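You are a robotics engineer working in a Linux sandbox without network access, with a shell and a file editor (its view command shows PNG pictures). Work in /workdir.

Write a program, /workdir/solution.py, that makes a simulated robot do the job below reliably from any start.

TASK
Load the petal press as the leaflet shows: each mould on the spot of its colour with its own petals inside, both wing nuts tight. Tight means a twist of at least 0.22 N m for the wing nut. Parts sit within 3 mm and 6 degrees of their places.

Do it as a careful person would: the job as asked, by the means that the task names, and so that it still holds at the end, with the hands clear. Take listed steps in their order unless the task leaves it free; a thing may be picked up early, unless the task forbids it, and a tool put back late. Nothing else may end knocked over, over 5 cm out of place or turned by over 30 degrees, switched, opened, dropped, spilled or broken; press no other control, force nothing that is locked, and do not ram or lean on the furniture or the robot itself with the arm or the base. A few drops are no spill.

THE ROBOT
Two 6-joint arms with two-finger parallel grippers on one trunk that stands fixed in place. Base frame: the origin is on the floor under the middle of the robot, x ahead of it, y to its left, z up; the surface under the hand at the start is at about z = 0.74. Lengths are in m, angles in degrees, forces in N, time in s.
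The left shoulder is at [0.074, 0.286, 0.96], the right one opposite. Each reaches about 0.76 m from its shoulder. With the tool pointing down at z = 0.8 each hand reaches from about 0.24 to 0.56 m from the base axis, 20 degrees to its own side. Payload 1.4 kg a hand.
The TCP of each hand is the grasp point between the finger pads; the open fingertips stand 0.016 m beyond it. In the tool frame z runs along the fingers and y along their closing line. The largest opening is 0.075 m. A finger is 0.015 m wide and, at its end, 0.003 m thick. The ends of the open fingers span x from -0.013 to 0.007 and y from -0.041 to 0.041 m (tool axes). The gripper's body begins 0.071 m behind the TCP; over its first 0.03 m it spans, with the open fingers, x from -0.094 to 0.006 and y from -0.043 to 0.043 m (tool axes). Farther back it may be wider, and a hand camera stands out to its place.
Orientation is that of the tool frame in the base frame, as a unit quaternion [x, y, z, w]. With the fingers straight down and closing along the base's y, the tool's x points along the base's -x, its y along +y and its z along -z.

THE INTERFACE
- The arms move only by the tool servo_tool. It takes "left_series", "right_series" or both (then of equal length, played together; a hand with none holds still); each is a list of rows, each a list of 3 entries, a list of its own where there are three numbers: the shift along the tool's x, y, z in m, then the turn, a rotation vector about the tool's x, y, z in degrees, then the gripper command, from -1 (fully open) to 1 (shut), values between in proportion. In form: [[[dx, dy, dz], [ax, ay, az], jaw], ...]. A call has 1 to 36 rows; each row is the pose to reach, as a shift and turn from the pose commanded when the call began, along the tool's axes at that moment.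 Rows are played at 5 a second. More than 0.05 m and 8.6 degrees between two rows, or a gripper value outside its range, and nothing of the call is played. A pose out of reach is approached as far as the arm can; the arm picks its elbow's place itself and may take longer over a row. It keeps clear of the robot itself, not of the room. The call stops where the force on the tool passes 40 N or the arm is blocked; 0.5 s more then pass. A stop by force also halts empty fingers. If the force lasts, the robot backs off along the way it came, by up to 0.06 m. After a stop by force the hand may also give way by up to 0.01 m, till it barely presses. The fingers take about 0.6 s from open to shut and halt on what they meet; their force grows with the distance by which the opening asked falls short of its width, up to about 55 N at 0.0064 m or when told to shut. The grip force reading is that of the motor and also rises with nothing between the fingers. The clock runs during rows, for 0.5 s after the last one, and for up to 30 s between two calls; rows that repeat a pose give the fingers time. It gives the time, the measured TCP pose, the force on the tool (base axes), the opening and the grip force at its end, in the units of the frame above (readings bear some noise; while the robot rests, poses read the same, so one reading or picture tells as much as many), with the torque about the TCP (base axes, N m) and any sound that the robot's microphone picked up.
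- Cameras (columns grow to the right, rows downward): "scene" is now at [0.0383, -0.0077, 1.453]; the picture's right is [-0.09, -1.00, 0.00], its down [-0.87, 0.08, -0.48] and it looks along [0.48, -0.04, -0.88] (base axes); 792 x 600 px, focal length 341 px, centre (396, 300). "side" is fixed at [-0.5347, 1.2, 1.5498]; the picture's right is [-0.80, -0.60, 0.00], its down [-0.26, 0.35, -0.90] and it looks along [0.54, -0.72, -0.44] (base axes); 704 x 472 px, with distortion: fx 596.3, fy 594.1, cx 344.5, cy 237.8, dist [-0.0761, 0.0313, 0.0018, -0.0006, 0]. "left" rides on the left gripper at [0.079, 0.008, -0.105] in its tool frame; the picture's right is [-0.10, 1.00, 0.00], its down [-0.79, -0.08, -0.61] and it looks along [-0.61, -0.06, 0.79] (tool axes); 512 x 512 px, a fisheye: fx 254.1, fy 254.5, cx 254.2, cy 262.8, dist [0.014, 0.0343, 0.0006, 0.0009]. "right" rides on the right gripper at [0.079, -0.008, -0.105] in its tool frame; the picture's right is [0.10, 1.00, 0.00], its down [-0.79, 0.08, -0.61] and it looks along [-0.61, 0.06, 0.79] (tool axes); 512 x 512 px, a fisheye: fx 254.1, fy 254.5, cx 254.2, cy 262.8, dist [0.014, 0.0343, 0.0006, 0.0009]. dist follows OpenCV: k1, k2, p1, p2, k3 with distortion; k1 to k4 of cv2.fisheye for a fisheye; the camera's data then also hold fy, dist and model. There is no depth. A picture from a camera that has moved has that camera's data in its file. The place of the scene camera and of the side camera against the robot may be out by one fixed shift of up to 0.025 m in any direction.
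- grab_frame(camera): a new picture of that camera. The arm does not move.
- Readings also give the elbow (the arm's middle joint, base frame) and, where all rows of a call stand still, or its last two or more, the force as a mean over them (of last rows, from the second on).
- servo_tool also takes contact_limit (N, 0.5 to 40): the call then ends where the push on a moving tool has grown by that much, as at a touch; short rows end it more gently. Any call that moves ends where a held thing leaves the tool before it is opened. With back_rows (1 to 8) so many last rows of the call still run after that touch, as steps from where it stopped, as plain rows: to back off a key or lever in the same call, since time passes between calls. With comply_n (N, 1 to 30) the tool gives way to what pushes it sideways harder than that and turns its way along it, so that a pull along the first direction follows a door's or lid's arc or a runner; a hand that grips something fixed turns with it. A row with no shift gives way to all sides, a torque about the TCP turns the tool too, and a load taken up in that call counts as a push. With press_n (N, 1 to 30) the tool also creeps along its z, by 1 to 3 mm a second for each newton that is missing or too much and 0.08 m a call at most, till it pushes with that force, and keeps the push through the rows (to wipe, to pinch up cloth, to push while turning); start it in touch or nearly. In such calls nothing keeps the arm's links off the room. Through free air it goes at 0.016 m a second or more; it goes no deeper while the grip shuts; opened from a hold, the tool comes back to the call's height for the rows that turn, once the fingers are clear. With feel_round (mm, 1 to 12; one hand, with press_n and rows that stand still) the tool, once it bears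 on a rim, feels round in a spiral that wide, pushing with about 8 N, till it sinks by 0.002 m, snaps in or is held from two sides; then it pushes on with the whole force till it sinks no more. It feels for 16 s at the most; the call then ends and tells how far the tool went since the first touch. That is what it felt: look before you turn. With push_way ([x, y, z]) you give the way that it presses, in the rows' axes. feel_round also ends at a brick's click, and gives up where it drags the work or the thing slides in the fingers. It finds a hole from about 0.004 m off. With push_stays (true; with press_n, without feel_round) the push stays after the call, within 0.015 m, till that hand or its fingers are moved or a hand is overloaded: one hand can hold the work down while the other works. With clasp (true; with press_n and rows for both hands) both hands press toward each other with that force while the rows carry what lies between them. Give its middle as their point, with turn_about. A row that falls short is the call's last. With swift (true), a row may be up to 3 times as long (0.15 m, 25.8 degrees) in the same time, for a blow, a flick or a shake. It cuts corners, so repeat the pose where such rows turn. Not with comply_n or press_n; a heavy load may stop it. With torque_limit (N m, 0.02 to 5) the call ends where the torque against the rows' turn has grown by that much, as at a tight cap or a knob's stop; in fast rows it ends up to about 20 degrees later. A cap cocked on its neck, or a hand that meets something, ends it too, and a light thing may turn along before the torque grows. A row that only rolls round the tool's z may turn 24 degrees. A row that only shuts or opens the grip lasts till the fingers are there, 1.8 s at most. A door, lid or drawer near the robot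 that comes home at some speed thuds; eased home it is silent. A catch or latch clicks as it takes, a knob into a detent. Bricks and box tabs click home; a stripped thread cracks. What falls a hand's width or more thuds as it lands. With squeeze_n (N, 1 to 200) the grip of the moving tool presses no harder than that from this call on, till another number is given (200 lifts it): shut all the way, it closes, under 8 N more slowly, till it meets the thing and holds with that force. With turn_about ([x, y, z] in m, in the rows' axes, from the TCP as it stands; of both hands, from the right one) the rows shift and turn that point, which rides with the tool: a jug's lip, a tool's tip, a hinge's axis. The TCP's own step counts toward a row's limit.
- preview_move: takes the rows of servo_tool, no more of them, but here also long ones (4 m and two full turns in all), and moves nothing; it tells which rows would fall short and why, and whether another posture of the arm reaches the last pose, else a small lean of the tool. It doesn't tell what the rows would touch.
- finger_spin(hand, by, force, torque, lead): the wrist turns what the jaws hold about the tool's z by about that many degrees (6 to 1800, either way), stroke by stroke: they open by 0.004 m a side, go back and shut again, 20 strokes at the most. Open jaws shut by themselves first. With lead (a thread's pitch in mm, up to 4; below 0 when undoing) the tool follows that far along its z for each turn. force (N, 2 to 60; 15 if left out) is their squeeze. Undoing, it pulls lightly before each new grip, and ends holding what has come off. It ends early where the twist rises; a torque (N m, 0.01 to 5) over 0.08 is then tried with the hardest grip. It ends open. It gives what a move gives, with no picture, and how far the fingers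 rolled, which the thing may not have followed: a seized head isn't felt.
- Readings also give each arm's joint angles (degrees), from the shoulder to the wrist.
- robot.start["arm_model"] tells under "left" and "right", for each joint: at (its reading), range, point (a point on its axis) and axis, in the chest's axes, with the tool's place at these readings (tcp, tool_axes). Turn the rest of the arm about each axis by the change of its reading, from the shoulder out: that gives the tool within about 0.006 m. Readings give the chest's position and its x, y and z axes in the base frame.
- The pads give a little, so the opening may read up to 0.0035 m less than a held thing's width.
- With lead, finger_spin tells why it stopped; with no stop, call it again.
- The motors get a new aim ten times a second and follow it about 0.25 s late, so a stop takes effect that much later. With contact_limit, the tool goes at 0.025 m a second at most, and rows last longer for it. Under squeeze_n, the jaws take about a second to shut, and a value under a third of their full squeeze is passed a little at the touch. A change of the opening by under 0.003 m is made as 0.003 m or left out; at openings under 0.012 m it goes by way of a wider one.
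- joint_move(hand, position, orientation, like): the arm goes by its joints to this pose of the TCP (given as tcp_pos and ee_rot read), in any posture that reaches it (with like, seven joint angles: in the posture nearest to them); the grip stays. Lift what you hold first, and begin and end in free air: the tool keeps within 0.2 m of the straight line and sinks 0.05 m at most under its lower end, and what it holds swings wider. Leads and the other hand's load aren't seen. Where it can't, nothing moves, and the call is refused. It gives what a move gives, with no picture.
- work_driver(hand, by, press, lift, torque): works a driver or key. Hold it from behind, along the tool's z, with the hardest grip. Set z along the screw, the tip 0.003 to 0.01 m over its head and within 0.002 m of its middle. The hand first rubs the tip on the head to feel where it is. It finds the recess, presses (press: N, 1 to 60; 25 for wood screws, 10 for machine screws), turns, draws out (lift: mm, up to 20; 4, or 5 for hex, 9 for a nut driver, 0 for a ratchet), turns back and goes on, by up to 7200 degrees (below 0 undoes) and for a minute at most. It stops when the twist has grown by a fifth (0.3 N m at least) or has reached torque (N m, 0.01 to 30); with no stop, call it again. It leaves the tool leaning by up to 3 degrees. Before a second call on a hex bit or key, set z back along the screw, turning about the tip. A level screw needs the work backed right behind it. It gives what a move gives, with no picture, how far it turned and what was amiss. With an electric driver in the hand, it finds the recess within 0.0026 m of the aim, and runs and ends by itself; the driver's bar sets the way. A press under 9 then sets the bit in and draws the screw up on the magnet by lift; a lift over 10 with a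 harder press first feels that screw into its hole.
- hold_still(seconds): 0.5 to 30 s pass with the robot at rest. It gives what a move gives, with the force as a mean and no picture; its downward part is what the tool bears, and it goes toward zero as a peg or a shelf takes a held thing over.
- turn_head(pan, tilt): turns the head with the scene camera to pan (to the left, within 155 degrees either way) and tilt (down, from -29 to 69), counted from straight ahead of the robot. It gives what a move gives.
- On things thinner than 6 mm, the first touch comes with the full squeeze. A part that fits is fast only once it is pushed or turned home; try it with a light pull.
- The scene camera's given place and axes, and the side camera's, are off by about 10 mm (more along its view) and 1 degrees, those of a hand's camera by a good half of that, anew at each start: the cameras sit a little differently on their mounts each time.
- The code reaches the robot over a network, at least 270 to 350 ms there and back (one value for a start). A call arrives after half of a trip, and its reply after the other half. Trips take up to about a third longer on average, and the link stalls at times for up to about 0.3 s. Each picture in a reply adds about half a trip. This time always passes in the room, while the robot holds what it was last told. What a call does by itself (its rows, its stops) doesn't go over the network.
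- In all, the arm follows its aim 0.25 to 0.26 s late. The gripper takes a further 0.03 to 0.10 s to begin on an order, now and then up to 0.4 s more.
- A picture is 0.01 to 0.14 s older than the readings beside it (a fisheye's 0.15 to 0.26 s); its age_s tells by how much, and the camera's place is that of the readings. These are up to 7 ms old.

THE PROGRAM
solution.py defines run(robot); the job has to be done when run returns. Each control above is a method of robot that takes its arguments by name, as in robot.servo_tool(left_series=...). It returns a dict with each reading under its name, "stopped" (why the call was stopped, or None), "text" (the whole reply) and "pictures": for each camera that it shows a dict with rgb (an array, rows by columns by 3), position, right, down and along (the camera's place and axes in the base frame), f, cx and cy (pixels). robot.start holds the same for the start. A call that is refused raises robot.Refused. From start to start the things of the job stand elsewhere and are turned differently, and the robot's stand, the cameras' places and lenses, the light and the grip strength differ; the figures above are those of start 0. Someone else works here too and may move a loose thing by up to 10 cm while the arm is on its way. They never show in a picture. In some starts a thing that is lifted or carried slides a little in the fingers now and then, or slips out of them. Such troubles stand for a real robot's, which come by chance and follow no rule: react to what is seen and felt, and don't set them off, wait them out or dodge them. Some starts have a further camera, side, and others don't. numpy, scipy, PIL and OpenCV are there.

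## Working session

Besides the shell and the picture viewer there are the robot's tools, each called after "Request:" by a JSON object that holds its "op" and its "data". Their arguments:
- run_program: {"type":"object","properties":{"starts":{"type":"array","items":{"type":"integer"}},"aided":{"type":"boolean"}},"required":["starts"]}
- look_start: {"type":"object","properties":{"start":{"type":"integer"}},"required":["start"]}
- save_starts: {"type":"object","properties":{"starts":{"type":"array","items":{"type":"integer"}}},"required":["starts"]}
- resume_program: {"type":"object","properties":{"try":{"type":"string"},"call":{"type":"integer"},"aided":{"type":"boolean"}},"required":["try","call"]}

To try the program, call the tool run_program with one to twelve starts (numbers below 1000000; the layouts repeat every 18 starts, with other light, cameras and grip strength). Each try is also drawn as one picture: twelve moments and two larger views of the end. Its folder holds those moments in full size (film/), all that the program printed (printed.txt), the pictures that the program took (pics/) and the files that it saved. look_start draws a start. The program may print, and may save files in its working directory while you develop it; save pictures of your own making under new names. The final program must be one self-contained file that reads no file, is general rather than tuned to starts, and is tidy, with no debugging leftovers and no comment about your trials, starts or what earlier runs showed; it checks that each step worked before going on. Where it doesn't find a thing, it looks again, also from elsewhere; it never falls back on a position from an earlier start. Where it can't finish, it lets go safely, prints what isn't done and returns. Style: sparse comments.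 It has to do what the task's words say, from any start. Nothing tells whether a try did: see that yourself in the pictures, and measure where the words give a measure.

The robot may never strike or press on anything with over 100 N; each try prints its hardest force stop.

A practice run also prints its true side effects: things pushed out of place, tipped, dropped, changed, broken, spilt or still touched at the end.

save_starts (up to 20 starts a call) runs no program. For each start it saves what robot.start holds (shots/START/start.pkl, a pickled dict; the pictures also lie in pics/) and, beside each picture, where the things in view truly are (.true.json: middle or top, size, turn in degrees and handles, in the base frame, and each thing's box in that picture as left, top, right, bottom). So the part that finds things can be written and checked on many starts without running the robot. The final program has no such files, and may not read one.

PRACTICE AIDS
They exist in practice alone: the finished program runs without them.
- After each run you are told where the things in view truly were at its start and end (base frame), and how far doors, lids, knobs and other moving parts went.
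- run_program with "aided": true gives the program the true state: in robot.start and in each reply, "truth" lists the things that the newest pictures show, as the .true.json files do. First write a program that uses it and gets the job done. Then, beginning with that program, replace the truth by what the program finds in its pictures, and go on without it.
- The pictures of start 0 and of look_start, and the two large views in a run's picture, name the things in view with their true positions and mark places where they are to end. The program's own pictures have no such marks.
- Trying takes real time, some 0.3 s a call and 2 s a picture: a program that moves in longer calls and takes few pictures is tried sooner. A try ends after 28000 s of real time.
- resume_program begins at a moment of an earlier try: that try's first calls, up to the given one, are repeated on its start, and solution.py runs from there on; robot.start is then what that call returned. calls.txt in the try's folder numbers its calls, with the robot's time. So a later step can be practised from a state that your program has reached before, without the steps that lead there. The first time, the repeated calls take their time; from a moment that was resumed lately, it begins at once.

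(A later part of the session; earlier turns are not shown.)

```bash
cd /workdir && wc -l src/*.py && cat src/job.py
```

```text
   184 src/arm.py
   207 src/bench.py
    38 src/cam.py
     2 src/devhead.py
    33 src/devtail.py
   167 src/find.py
   519 src/job.py
   171 src/kin.py
   106 src/parts.py
   257 src/plan.py
    45 src/probe1.py
    66 src/probe2.py
    34 src/probe3.py
    45 src/probe4.py
    96 src/shape.py
    19 src/snap.py
   221 src/view.py
   169 src/world.py
   108 src/x1.py
     5 src/x2.py
     6 src/x3.py
    23 src/x4.py
  2521 total


# ---------------------------------------------------------------- the job

SQUEEZE = {"petal": 6, "lower": 40, "lid": 40}
# How far a part is aimed below where it engages, and how far it has to sink then to count as entered, in mm.
PECKS = {"lower": [(7, 2.3)], "lid": [(8, 4.2)], "nut": [(7, 3.8)]}
DEEP_PECKS = [(10, 4.5), (18, 12)]


class Job:
    PATIENCE = 9

    def __init__(self, robot):
        self.robot, self.bench = robot, Bench(robot)
        b = self.bench
        self.base, self.world = b.base, b.world
        self.stages = [b.lowers, b.petals, b.lids, b.sleeves, [b.bar], b.washers, b.nuts]
        self.beds = dict(zip(b.petals + b.lids, b.lowers * 2))
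        self.tight, self.failures = set(), []

    # ------------------------------------------------------------ where things belong

    def free_seats(self, body, stage):
        """The places for a part, in the axes of the press."""
        if body.kind in ("lower", "petal", "lid"):
            xs = [PITCH * (stage.index(body) - 1.5)]
        else:
            xs = [0] if body.kind == "bar" else [-STUD, STUD]
        seats = [flat(x * MM, HOLLOW.get(body.paint, 0) * MM, (PLATE + SEAT[body.kind]) * MM) for x in xs]
        return [T for T in seats if all(b.seat is None or abs(b.seat - T)[0, 3] > 0.01 for b in stage)]

    def site(self, body, seat):
        """A seat in the room's axes; petals and lids go by their lower mould, which has some play in its pocket."""
        lower = self.beds.get(body)
        if lower is None or lower.seat is None:
            return self.base.pose() @ seat
        return lower.pose() @ inv(lower.seat) @ seat

    def offset(self, body, seat):
        return untwist(inv(self.site(body, seat)) @ body.pose())

    def height(self, body, seat):
        """The highest point of a part's foot over its seat."""
        foot = body.shape.corners[body.shape.corners[:, 2] == 0] * 0.8 * (body.kind in ("lower", "lid", "bar"))
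        return apply(twist(self.offset(body, seat)), foot)[:, 2].max()

    # ------------------------------------------------------------ moving about

    def park(self, arm):
        if not arm.parked:
            arm.play(route(self.bench, arm, arm.pose(q=arm.ready)) + [arm.rest])
            arm.parked = True

    def go(self, arm, T, opening=None):
        self.park(arm.other)
        if opening is not None:
            arm.opening = min(opening, arm.WIDE)
        arm.settle(route(self.bench, arm, T))

    def clearance(self, arm, body, T, width, spares):
        """The opening that keeps the fingers farthest from both the part and its neighbours, and that distance."""
        openings = np.minimum(width + 2 * spares, arm.WIDE)
        gaps = Room(self.bench, [body]).hand(arm, np.array([raised(T, 3 * MM)] * len(spares)), openings)
        best = (np.minimum(gaps, spares) + 0.05 * spares).argmax()
        return openings[best], gaps[best]

    # ------------------------------------------------------------ taking a part

    def sight(self, arm, body):
        """Makes sure that a part still lies as planned."""
        planned = body.pose()
        self.bench.look(arm, body)
        change = min((untwist(inv(planned) @ T) for T in twins(body, body.pose())), key=lambda x: abs(x[5]))
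        if not body.known or body.missed() or norm(change[:3]) > 8 * MM or norm(change[3:]) > 9 * DEG:
            raise Trouble(body.name + " is not as it was")
        body.move(planned @ twist(change))

    def approach(self, arm, body, grip):
        self.park(arm.other)
        arm.anchor(arm.goal)
        self.go(arm, raised(body.pose() @ grip.pose, 0.035), grip.width + 0.03)
        self.sight(arm, body)
        T = body.pose() @ grip.pose
        opening, gap = self.clearance(arm, body, T, grip.width, np.arange(3, 11) * MM)
        if gap < -1.5 * MM or (self.bench.changed and not all(b.known for b in self.bench.parts)):
            raise Trouble("things have moved near " + body.name)
        arm.opening = opening
        arm.settle([arm.near(raised(T, body.shape.corners[:, 2].max() + (6 - TIP_HEIGHT[body.kind]) * MM), 0.0)])

    def reach_round(self, arm, body, grip, slack=1.0):
        """Lowers the open fingers round a part and tells how far they are off."""
        aim = np.zeros(6)
        for attempt in range(4):
            arm.glide(body.pose() @ grip.pose @ twist(aim), 3 * MM)
            self.sight(arm, body)
            off = untwist(inv(arm.pose()) @ body.pose() @ grip.pose)
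            note("pick", body.name, "off", off[:3] / MM, off[3:] / DEG, "support", round(body.support, 2))
            if (abs(off) < sigmas(2, 1.2, 2.5, 2.5) * (slack + attempt ** 2 / 6)).all():
                return off
            aim += 0.5 * np.clip(off, -sigmas(4, 3, 3, 3), sigmas(4, 3, 3, 3))
            arm.rise(6 * MM)
        raise Trouble("the fingers do not get round " + body.name)

    def grasp(self, arm, body, grip):
        off = self.reach_round(arm, body, grip)
        arm.jaws(0.0, squeeze_n=SQUEEZE.get(body.kind, 200))
        note("width", arm.width / MM, grip.width / MM, arm.reply[arm.name + "_grip_force"])
        if not grip.narrowest - 4.5 * MM < arm.width < grip.width + (6 if grip.rough else 2.5) * MM:
            body.sure = False
            self.world.loosen(body.at, sigmas(3, 0, 0, 3))
            raise Trouble("the grip on %s failed" % body.name)
        return off

    def gripped(self, arm, body, grip, off):
        """The closing fingers centre a part and square it up, as far as friction lets them."""
        off[[1, 3] + [5] * (body.kind not in ("petal", "nut"))] = 0
        squared = np.clip((grip.width - arm.width - MM) / (grip.width - grip.narrowest + 1e-6), 0, 1)
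        G = grip.pose @ twist(squared * untwist(inv(grip.pose) @ grip.square))
        body.move(raised(arm.pose() @ twist(off) @ inv(G), 0.4 * MM))
        self.world.loosen(body.at, sigmas(0.9, 0.3, 0.7, 2 * (body.kind not in ROUND)) * (3.5 if grip.rough else 1))

    def taken(self, arm, body):
        arm.holding = body
        self.bench.look(arm)
        body.hang(arm)

    def pick(self, move):
        arm, body = move.arm, move.body
        body.move(move.start)
        self.world.loosen(body.at, sigmas(1, 0, 0, 0))
        self.approach(arm, body, move.grip)
        self.gripped(arm, body, move.grip, self.grasp(arm, body, move.grip))
        self.taken(arm, body)
        note("took", body.name, body.local[:3, 3] / MM, round(body.support, 2))
        arm.rise(0.02)

    def watch(self, arm):
        """Looks at the held part, which may have sagged in the fingers."""
        body, (x, y, _) = arm.holding, arm.pose()[:3, :3].T
        if arm.width < 8 * MM:
            raise Trouble(body.name + " has slipped out")
        pads = apply(arm.pose(), (0, 0, 12 * MM))
        body.doubt([MM * UP, 0.15 * MM * x, 0.1 * MM * y], [1.2 * DEG * y, 0.2 * DEG * x, 0.3 * DEG * UP], pads)
        view = self.bench.look(arm)
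        if body.support < 0.5:
            note("regain", body.support)
            body.doubt([3 * MM * UP, 1.5 * MM * x], [5 * DEG * y, 2 * DEG * UP], pads)
            self.bench.follow(view, arm)

    # ------------------------------------------------------------ fitting a part

    def carried(self, body, seat, height):
        """The tool's pose that holds a part over a seat."""
        return raised(self.site(body, seat), height) @ inv(body.local)

    def offer(self, arm, stack, seat, aim, attempt):
        """Brings a petal stack onto the rim of its hollow, from where it drops in when let go."""
        entry = ENTRY["petal"] * MM
        arm.glide(self.carried(stack, aim, entry - 2.5 * MM), 2 * MM)
        self.watch(arm)
        off, sight = self.offset(stack, seat), apply(inv(stack.pose()), arm.camera.pose()[:3, 3])
        off[:3] -= sight / sight[2] * (off[2] - np.clip(off[2], entry - 1.5 * MM, entry))
        note("PECK", stack.name, attempt, "slid", off[:3] / MM, off[3:] / DEG, stack.local[:3, 3] / MM)
        return norm(off[:2]) < (1.6 + 0.25 * attempt) * MM and abs(off[5]) < 2.5 * DEG

    def peck(self, arm, body, seat, aim, attempt):
        entry = ENTRY[body.kind] * MM
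        for depth, enough in PECKS.get(body.kind, DEEP_PECKS):
            arm.press(self.carried(body, aim, entry - depth * MM), 2 * MM, 1.5)
            self.watch(arm)
            off, sunk = self.offset(body, seat), entry - self.height(body, seat) > enough * MM
            note("PECK", body.name, attempt, (entry - self.height(body, seat)) / MM, off[:3] / MM, off[3:] / DEG, round(body.support, 2), body.local[:3, 3] / MM)
            if not sunk or norm(off[:2]) > 4 * MM:
                return False
        return body.kind != "nut" or self.start_thread(arm, body, seat)

    def insert(self, arm, body, seat):
        """Comes down on the place again and again, a little aside each time, until the part goes in."""
        entry, learnt = ENTRY[body.kind] * MM, np.zeros(6)
        self.go(arm, self.carried(body, seat, entry + 14 * MM))
        self.watch(arm)
        note("held", body.name, self.offset(body, seat)[:3] / MM, round(body.support, 2), body.local[:3, 3] / MM)
        for attempt in range(10):
            tips = apply(inv(body.local), np.array([(FRONT, 0, TIP), (BACK, 0, TIP)]) * MM)[:, 2].min()
            if self.base.gone() or body.gone() or (attempt > 1 and tips < (TIP_HEIGHT[body.kind] - 4.5) * MM):
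                break
            reach, way = 0.6 * MM * math.sqrt(max(0, attempt - 1)) * (body.kind != "petal"), 2.4 * attempt
            aside = np.array([reach * math.cos(way), reach * math.sin(way), 0, 0, 0, 0])
            aim = seat @ twist(aside + learnt)
            arm.settle([arm.near(self.carried(body, aim, entry + 7 * MM), 0.0)])
            if not attempt:
                self.watch(arm)
            if (self.offer if body.kind == "petal" else self.peck)(arm, body, seat, aim, attempt):
                return
            learnt += np.clip(aside - self.offset(body, seat), -sigmas(2, 0, 0, 1), sigmas(2, 0, 0, 1)) / 3.5
            self.world.loosen(self.base.at, sigmas(0.4, 0, 0, 0.15))
            arm.rise(max(entry + 5 * MM - self.offset(body, seat)[2], 4 * MM))
        raise Trouble(body.name + " does not go in")

    def release(self, arm, parent):
        body, arm.holding = arm.holding, None
        body.hang(parent)
        arm.jaws(self.clearance(arm, body, arm.pose(), arm.width, np.array([2, 3, 4.5, 6]) * MM)[0])

    def set_down(self, arm, body, T):
        self.go(arm, raised(T, 0.04) @ inv(body.local))
        self.watch(arm)
        arm.settle([arm.near(raised(T, 0.01) @ inv(body.local), 0.0)])
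        arm.press(raised(T, -1.5 * MM) @ inv(body.local), 3 * MM, 1.0)
        self.release(arm, None)
        x, y, _ = body.pose()[:3, 3]
        body.put(flat(x, y, T[2, 3], yaw_of(body.pose())), sigmas(2, 0.05, 0.05, body.yaw_doubt(2)))
        arm.rise(0.03)
        self.bench.look(arm, body)

    def fit(self, arm, body, seat):
        if body.kind not in ("petal", "nut") and self.height(body, seat) > MM:
            arm.press(self.carried(body, seat, -1.5 * MM), 4 * MM, 1.0)
        note("down", self.offset(body, seat)[:3] / MM)
        self.release(arm, self.base)
        if body.kind == "petal":
            return Bedding(self, arm, body, seat).work()
        self.world.loosen(body.at, sigmas(0.6, 1.5, 1.5, body.yaw_doubt(1)))
        arm.rise(0.03)
        self.verify(arm, body, seat)

    def verify(self, arm, body, seat):
        """What has gone down a stud is caught there; anything else has to look as good on its seat as off it."""
        if body.kind == "nut":
            seat = seat @ twist(self.offset(body, seat) * (0, 0, 1, 0, 0, 1))
        view = self.bench.picture(arm.name)
        self.bench.follow(view, arm)
        x, free = self.offset(body, seat), body.support
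        sigma = sigmas(0.5, 1.5 if body.kind == "nut" else 0.5, 0.3, body.yaw_doubt(1.5 if body.kind == "nut" else 0.7))
        least = min(0.25, free - 0.12) if body.kind in (*ROUND, "nut") else max(0.45, free - 0.12)
        if self.bench.confirm(view, arm, body, self.site(body, seat), sigma, least):
            body.seat = seat
        note("RESULT", body.name, True, body.seat is not None, x[:3] / MM, x[3:] / DEG, "support", free, body.support)
        if body.seat is None:
            body.sure = free > 0.6
            self.world.loosen(body.at, sigmas(1, 2, 3, body.yaw_doubt(1)))
            raise Trouble(body.name + " is not seated")

    def place(self, move):
        arm, body, seat = move.arm, move.body, inv(self.base.pose()) @ move.end
        self.pick(move)
        if not move.final:
            return self.set_down(arm, body, move.end)
        try:
            self.insert(arm, body, seat)
        except Trouble:
            if arm.width > 8 * MM and not self.threaded(body, seat):
                self.set_down(arm, body, move.start)
            raise
        self.fit(arm, body, seat)

    # ------------------------------------------------------------ the wing nuts

    def threaded(self, body, seat):
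        return body.kind == "nut" and norm(self.offset(body, seat)[:2]) < 4 * MM and self.height(body, seat) < 9 * MM

    def start_thread(self, arm, nut, seat):
        """Turns the nut under a light push, then tries with a pull whether the thread has taken."""
        T, axis = arm.pose(), nut.pose()[:3, 3]
        turn = arm.led([arm.near(turned(T, axis, -a * DEG), 0.0) for a in range(5, 61, 5)])
        arm.play([q + arm.strain(q, axis, 3) for q in turn])
        arm.play([arm.q - arm.bias + arm.strain(arm.q, axis, -force) for force in (0, 2, 4, 5, 5)])
        self.watch(arm)
        note("THREAD", self.height(nut, seat) / MM)
        return self.threaded(nut, seat)

    # ------------------------------------------------------------ the whole job

    def recover(self):
        """Lets go and lifts the hands clear."""
        for arm in self.bench.arms:
            if arm.parked:
                continue
            body = arm.holding
            if body and arm.width > 8 * MM:
                self.release(arm, None)
                self.world.loosen(body.at, sigmas(3, 4, 4, body.yaw_doubt(2)))
            elif body:
                body.forget()
                arm.holding = None
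            elif arm.opening == 0 and arm.width > 3 * MM:
                arm.jaws(arm.width + 0.012)
            if arm.pose()[2, 3] < TABLE + 0.1:
                arm.rise(0.03)
            if arm.opening < 0.03:
                arm.jaws(0.05)
            self.bench.look(arm, body)

    def look_round(self, arm, stops):
        side, (x, y, _) = arm.chain.side, self.base.pose()[:3, 3]
        for dy, z, yaw, opening in stops:
            R = rot_axis(1, -10 * DEG) @ rot_axis(2, yaw * side) @ DOWN
            self.go(arm, pose(R, (x - 0.07, y + dy * side + 0.04, z)), opening)
            self.bench.look(arm)
            yield

    def search(self, wanted):
        """Looks with the head, and then with the hands, until these parts are found."""
        for arm in self.bench.arms:
            self.park(arm)
        self.bench.survey()
        for arm in self.bench.arms[::-1]:
            tour = self.look_round(arm, [(dy, 0.95, yaw, arm.WIDE) for dy, yaw in ((0.2, 0.3), (0.4, -0.2), (0.3, 1.2), (0.1, -1.2))])
            while not all(b.known for b in wanted) and next(tour, True) is None:
                pass

    def prepare(self):
        """Finds the parts with the head, and learns each arm's errors from a few pictures."""
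        for arm in self.bench.arms:
            arm.parked = arm.anchor(arm.rest)
            self.park(arm)
        for pan, tilt in ((0, 58), (-12, 52), (12, 64)):
            self.robot.turn_head(pan=pan, tilt=tilt)
            if self.bench.explore():
                break
        else:
            raise Trouble("the press is not to be seen")
        for arm in self.bench.arms[::-1]:
            list(self.look_round(arm, ((0.15, 0.92, 0.0, 0.075), (0.25, 0.88, 0.9, 0.0), (0.12, 0.87, -1.3, 0.04))))

    def next_move(self, stage, todo):
        moves = [Planner(self.bench, b, self.failures).plan(self.base.pose() @ seat) for b in todo if b.known
                 for seat in self.free_seats(b, stage)]
        moves = [m for m in moves if m.cost < np.inf]
        if not moves:
            self.bench.changed = True
            raise Trouble("found no way to fit " + ", ".join(b.name for b in todo))
        move = min(moves, key=lambda m: 0.3 * m.cost + m.arm.parked - 3 * m.grip.cost * m.final
                   - 9 * (m.body.parent is self.base))
        note("PLAN", move.body.name, move.arm.name, round(move.grip.lean / DEG), move.grip.width / MM, round(move.cost, 1), move.final, show(move.start), show(move.end))
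        return move

    def undone(self):
        return ([b.name + " is not fitted" for stage in self.stages for b in stage if b.seat is None]
                + [nut.name + " is not tight" for nut in self.bench.nuts if nut not in self.tight])

    def step(self):
        if self.bench.mapped is None:
            return self.prepare()
        for stage in self.stages:
            todo = [b for b in stage if b.seat is None]
            if todo and (self.bench.changed or not all(b.known for b in todo)):
                self.search(todo)
            if todo:
                self.failures.append(self.next_move(stage, todo))
                self.place(self.failures[-1])
                return self.failures.pop()
        if self.bench.changed:
            self.search([])
        nut = next(nut for nut in self.bench.nuts[::-1] if nut not in self.tight)
        Tightening(self, nut).work()
        self.tight.add(nut)

    def work(self):
        fewest, idle, upset = np.inf, 0, False
        while self.undone() and idle < self.PATIENCE:
            try:
                if upset:
                    self.recover()
                upset = False
                self.step()
            except (Trouble, self.robot.Refused) as trouble:
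                print(trouble)
                upset = True
            idle = 0 if len(self.undone()) < fewest else idle + 1
            fewest = min(fewest, len(self.undone()))
        try:
            if upset:
                self.recover()
            self.search([])
        except (Trouble, self.robot.Refused) as trouble:
            print(trouble)
        print("Not done: " + "; ".join(self.undone()) if self.undone() else "The press is loaded and tight.")


class Bedding:
    """Checks that a petal stack lies down in its hollow, and nudges it off the rim with the shut fingers if not."""

    def __init__(self, job, arm, stack, seat):
        self.job, self.arm, self.stack, self.seat = job, arm, stack, seat

    def stance(self, spots, turn, way=(0, 0)):
        """Poses of the fingertips just over these spots of the mould, best about so far round from the present
        heading, and with their flat side facing along the way."""
        arm, top = self.arm, raised(self.job.site(self.stack, self.seat), (ENTRY["petal"] + 0.8) * MM)
        planner = Planner(self.job.bench, self.stack, holds=[(k * math.pi / 8, 0) for k in range(16)])
        poses = top @ pose(p=at(spots, 0))
        apart = norm(rotvec((inv(arm.pose()) @ top @ planner.G)[:, :3, :3]))
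        costs = planner.costs(arm, poses).max(0) + (6 if turn else 0.3) * (apart - turn) ** 2
        costs -= 1.5 * abs(planner.G[:, :2, 1] @ way) ** 2
        if costs.min() == np.inf:
            raise Trouble("found no way to bed " + self.stack.name)
        note("stance", apart[costs.argmin()] / DEG, planner.leans[costs.argmin()] / DEG, planner.G[costs.argmin(), :2, 0] @ way, costs.min())
        return poses @ planner.G[costs.argmin()]

    def inspect(self):
        """One picture cannot tell a shift from a lift, so the stack is seen from two sides."""
        job, stack = self.job, self.stack
        stack.put(raised(job.site(stack, self.seat), MM), sigmas(1.5, 1.5, 3, 2.5), job.base)
        job.bench.follow(job.bench.picture(self.arm.name), self.arm)
        support = stack.support
        job.go(self.arm, raised(self.stance([(0, 0)], 75 * DEG)[0], 0.025), 0.0)
        job.bench.look(self.arm, stack)
        off = job.offset(stack, self.seat)
        note("INSPECT", stack.name, support, stack.support, off[:3] / MM, off[3:] / DEG)
        level = off[2] / MM + norm(off[3:5]) / (3 * DEG) < 1.6
        return stack.known and min(support, stack.support) > 0.5 and level and (abs(off) < sigmas(2.5, 2, 4, 4)).all()

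    def nudge(self, again):
        arm, off, outline = self.arm, self.job.offset(self.stack, self.seat), PETALS[self.stack.paint] * MM
        ways = np.array([(1, 0), (-1, 0), (0, 1), (0, -1)])
        need = ways @ (off[:2] / (1.5 * MM) + np.array([-off[4], off[3]]) / (4 * DEG)) * (1, 1, 1, 1.5)
        k = (need / (1 + 2 * again)).argmax()
        again[k] += 1
        way, reach = ways[k], outline @ ways[k]
        edge = outline[reach == reach.max()].mean(0)
        start, end = self.stance([edge + way * (14 * MM + max(way @ off[:2], 0)), edge - way * 1.5 * MM], 0, way)
        self.job.go(arm, raised(start, 0.02), 0.0)
        arm.glide(start, 4 * MM)
        arm.glide(end, 3 * MM, start=start)
        note("nudged", way, (arm.pose() - end)[:3, 3] / MM)
        arm.glide(start, start=end)
        self.job.go(arm, raised(end, 0.025))

    def work(self):
        stack, again = self.stack, np.zeros(4)
        self.arm.rise(0.025)
        while not self.inspect():
            off = self.job.offset(stack, self.seat)
            if not stack.known or again.sum() > 4 or (abs(off) > sigmas(8, 8, 25, 14)).any():
                level = self.job.site(stack, self.seat) @ flat(*off[:2], ENTRY["petal"] * MM, off[5])
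                if stack.known:
                    stack.put(level, sigmas(1.5, 0.2, 0.2, 3), self.job.base)
                raise Trouble(stack.name + " is not seated")
            self.nudge(again)
        stack.seat = self.seat


class Tightening:
    """Runs a wing nut down its stud, stroke by stroke. The wrist's torque reading includes its own friction."""
    LIGHT_SQUEEZE, BEARING, TIGHT = 22, 0.12, 0.6
    OPEN = 0.055

    def __init__(self, job, nut):
        self.job, self.nut = job, nut
        self.arm, self.lean, self.low, self.high = Planner(job.bench, nut, holds=[(0, 50)]).sweep()
        note("WRENCH", self.arm.name, self.lean / DEG, self.low / DEG, self.high / DEG)

    def heading(self, T):
        middle = (self.low + self.high) / 2
        return middle + wrap(yaw_of(T @ pose(DOWN)) - middle)

    def grip(self):
        """The grip on the hub that leaves the longest stroke; the wings may pass askew between the fingers."""
        wings, behind = yaw_of(self.nut.pose()), max(25 * DEG, 185 * DEG - (self.high - self.low))
        ahead = (self.high + behind - wings) % math.pi - behind
        return Grip(self.nut, self.lean, self.high - max(ahead - 10 * DEG, 0) - wings, HUB)

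    def swing(self, T, end, step=8 * DEG):
        """Joint poses that are T turned about the stud, from the present heading to another."""
        start, axis = self.heading(self.arm.pose()), self.nut.pose()[:3, 3]
        headings = np.linspace(start, end, int(abs(end - start) / step) + 2)[1:]
        return [self.arm.near(turned(T, axis, a - self.heading(T)), 0.0) for a in headings]

    def stroke(self):
        """Turns the nut lightly till it bears, then in small firm steps, and tells whether it is tight."""
        arm, T, torques = self.arm, self.arm.pose(), [0.0]
        try:
            arm.play(arm.led(self.swing(T, self.low)), torque_limit=self.BEARING)
        except Trouble:
            note("LIMIT", (self.heading(T) - self.heading(arm.pose())) / DEG, arm.reply[arm.name + "_moment"])
            for q in self.swing(T, self.low, 2.5 * DEG):
                arm.play(arm.led([q]), squeeze_n=200)
                torques.append(arm.reply[arm.name + "_moment"][2])
                note("twist", (self.heading(T) - self.heading(arm.pose())) / DEG, (arm.goal + arm.bias - arm.q) / DEG, arm.reply[arm.name + "_moment"], arm.reply[arm.name + "_wrist_force"], arm.width / MM)
                if np.mean(torques[-2:]) > self.TIGHT:
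                    return True
        return False

    def advance(self, angle):
        """Moves the nut's model along the thread and checks it against a picture."""
        nut, world = self.nut, self.job.world
        z = max(nut.local[2, 3] - LEAD * MM * angle / (2 * math.pi), (PLATE + SEAT["nut"]) * MM)
        nut.local = nut.seat = flat(*nut.seat[:2, 3], z, yaw_of(nut.local) - angle)
        nut.sure = False
        world.reset(nut.at, sigmas(0.2, 0.5, 0.1, 5))
        world.loosen(self.job.base.at, sigmas(1, 0, 0, 1))
        self.job.bench.look(self.arm)
        note("TWISTED", angle / DEG, show(nut.local), "slip", wrap(yaw_of(nut.local) - yaw_of(nut.seat), math.pi) / DEG, nut.support, show(self.job.base.pose()))

    def work(self):
        arm, nut = self.arm, self.nut
        self.job.go(arm, raised(nut.pose() @ self.grip().pose, 0.03), self.OPEN)
        self.advance(0.0)
        for _ in range(50):
            grip = self.grip()
            T = raised(nut.pose() @ grip.pose, 5 * MM)
            arm.settle(self.swing(T, self.heading(T)))
            self.job.reach_round(arm, nut, grip, 1.6)
            arm.jaws(0.0, squeeze_n=self.LIGHT_SQUEEZE)
            note("width", arm.width / MM)
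            tight = self.stroke()
            arm.jaws(self.OPEN)
            self.advance(self.heading(T) - self.heading(arm.pose()))
            if tight:
                break
        arm.rise(0.035)
        if not tight or nut.local[2, 3] > (PLATE + SEAT["nut"] + 3) * MM:
            raise Trouble(nut.name + " does not run down its thread")


def run(robot):
    Job(robot).work()
```

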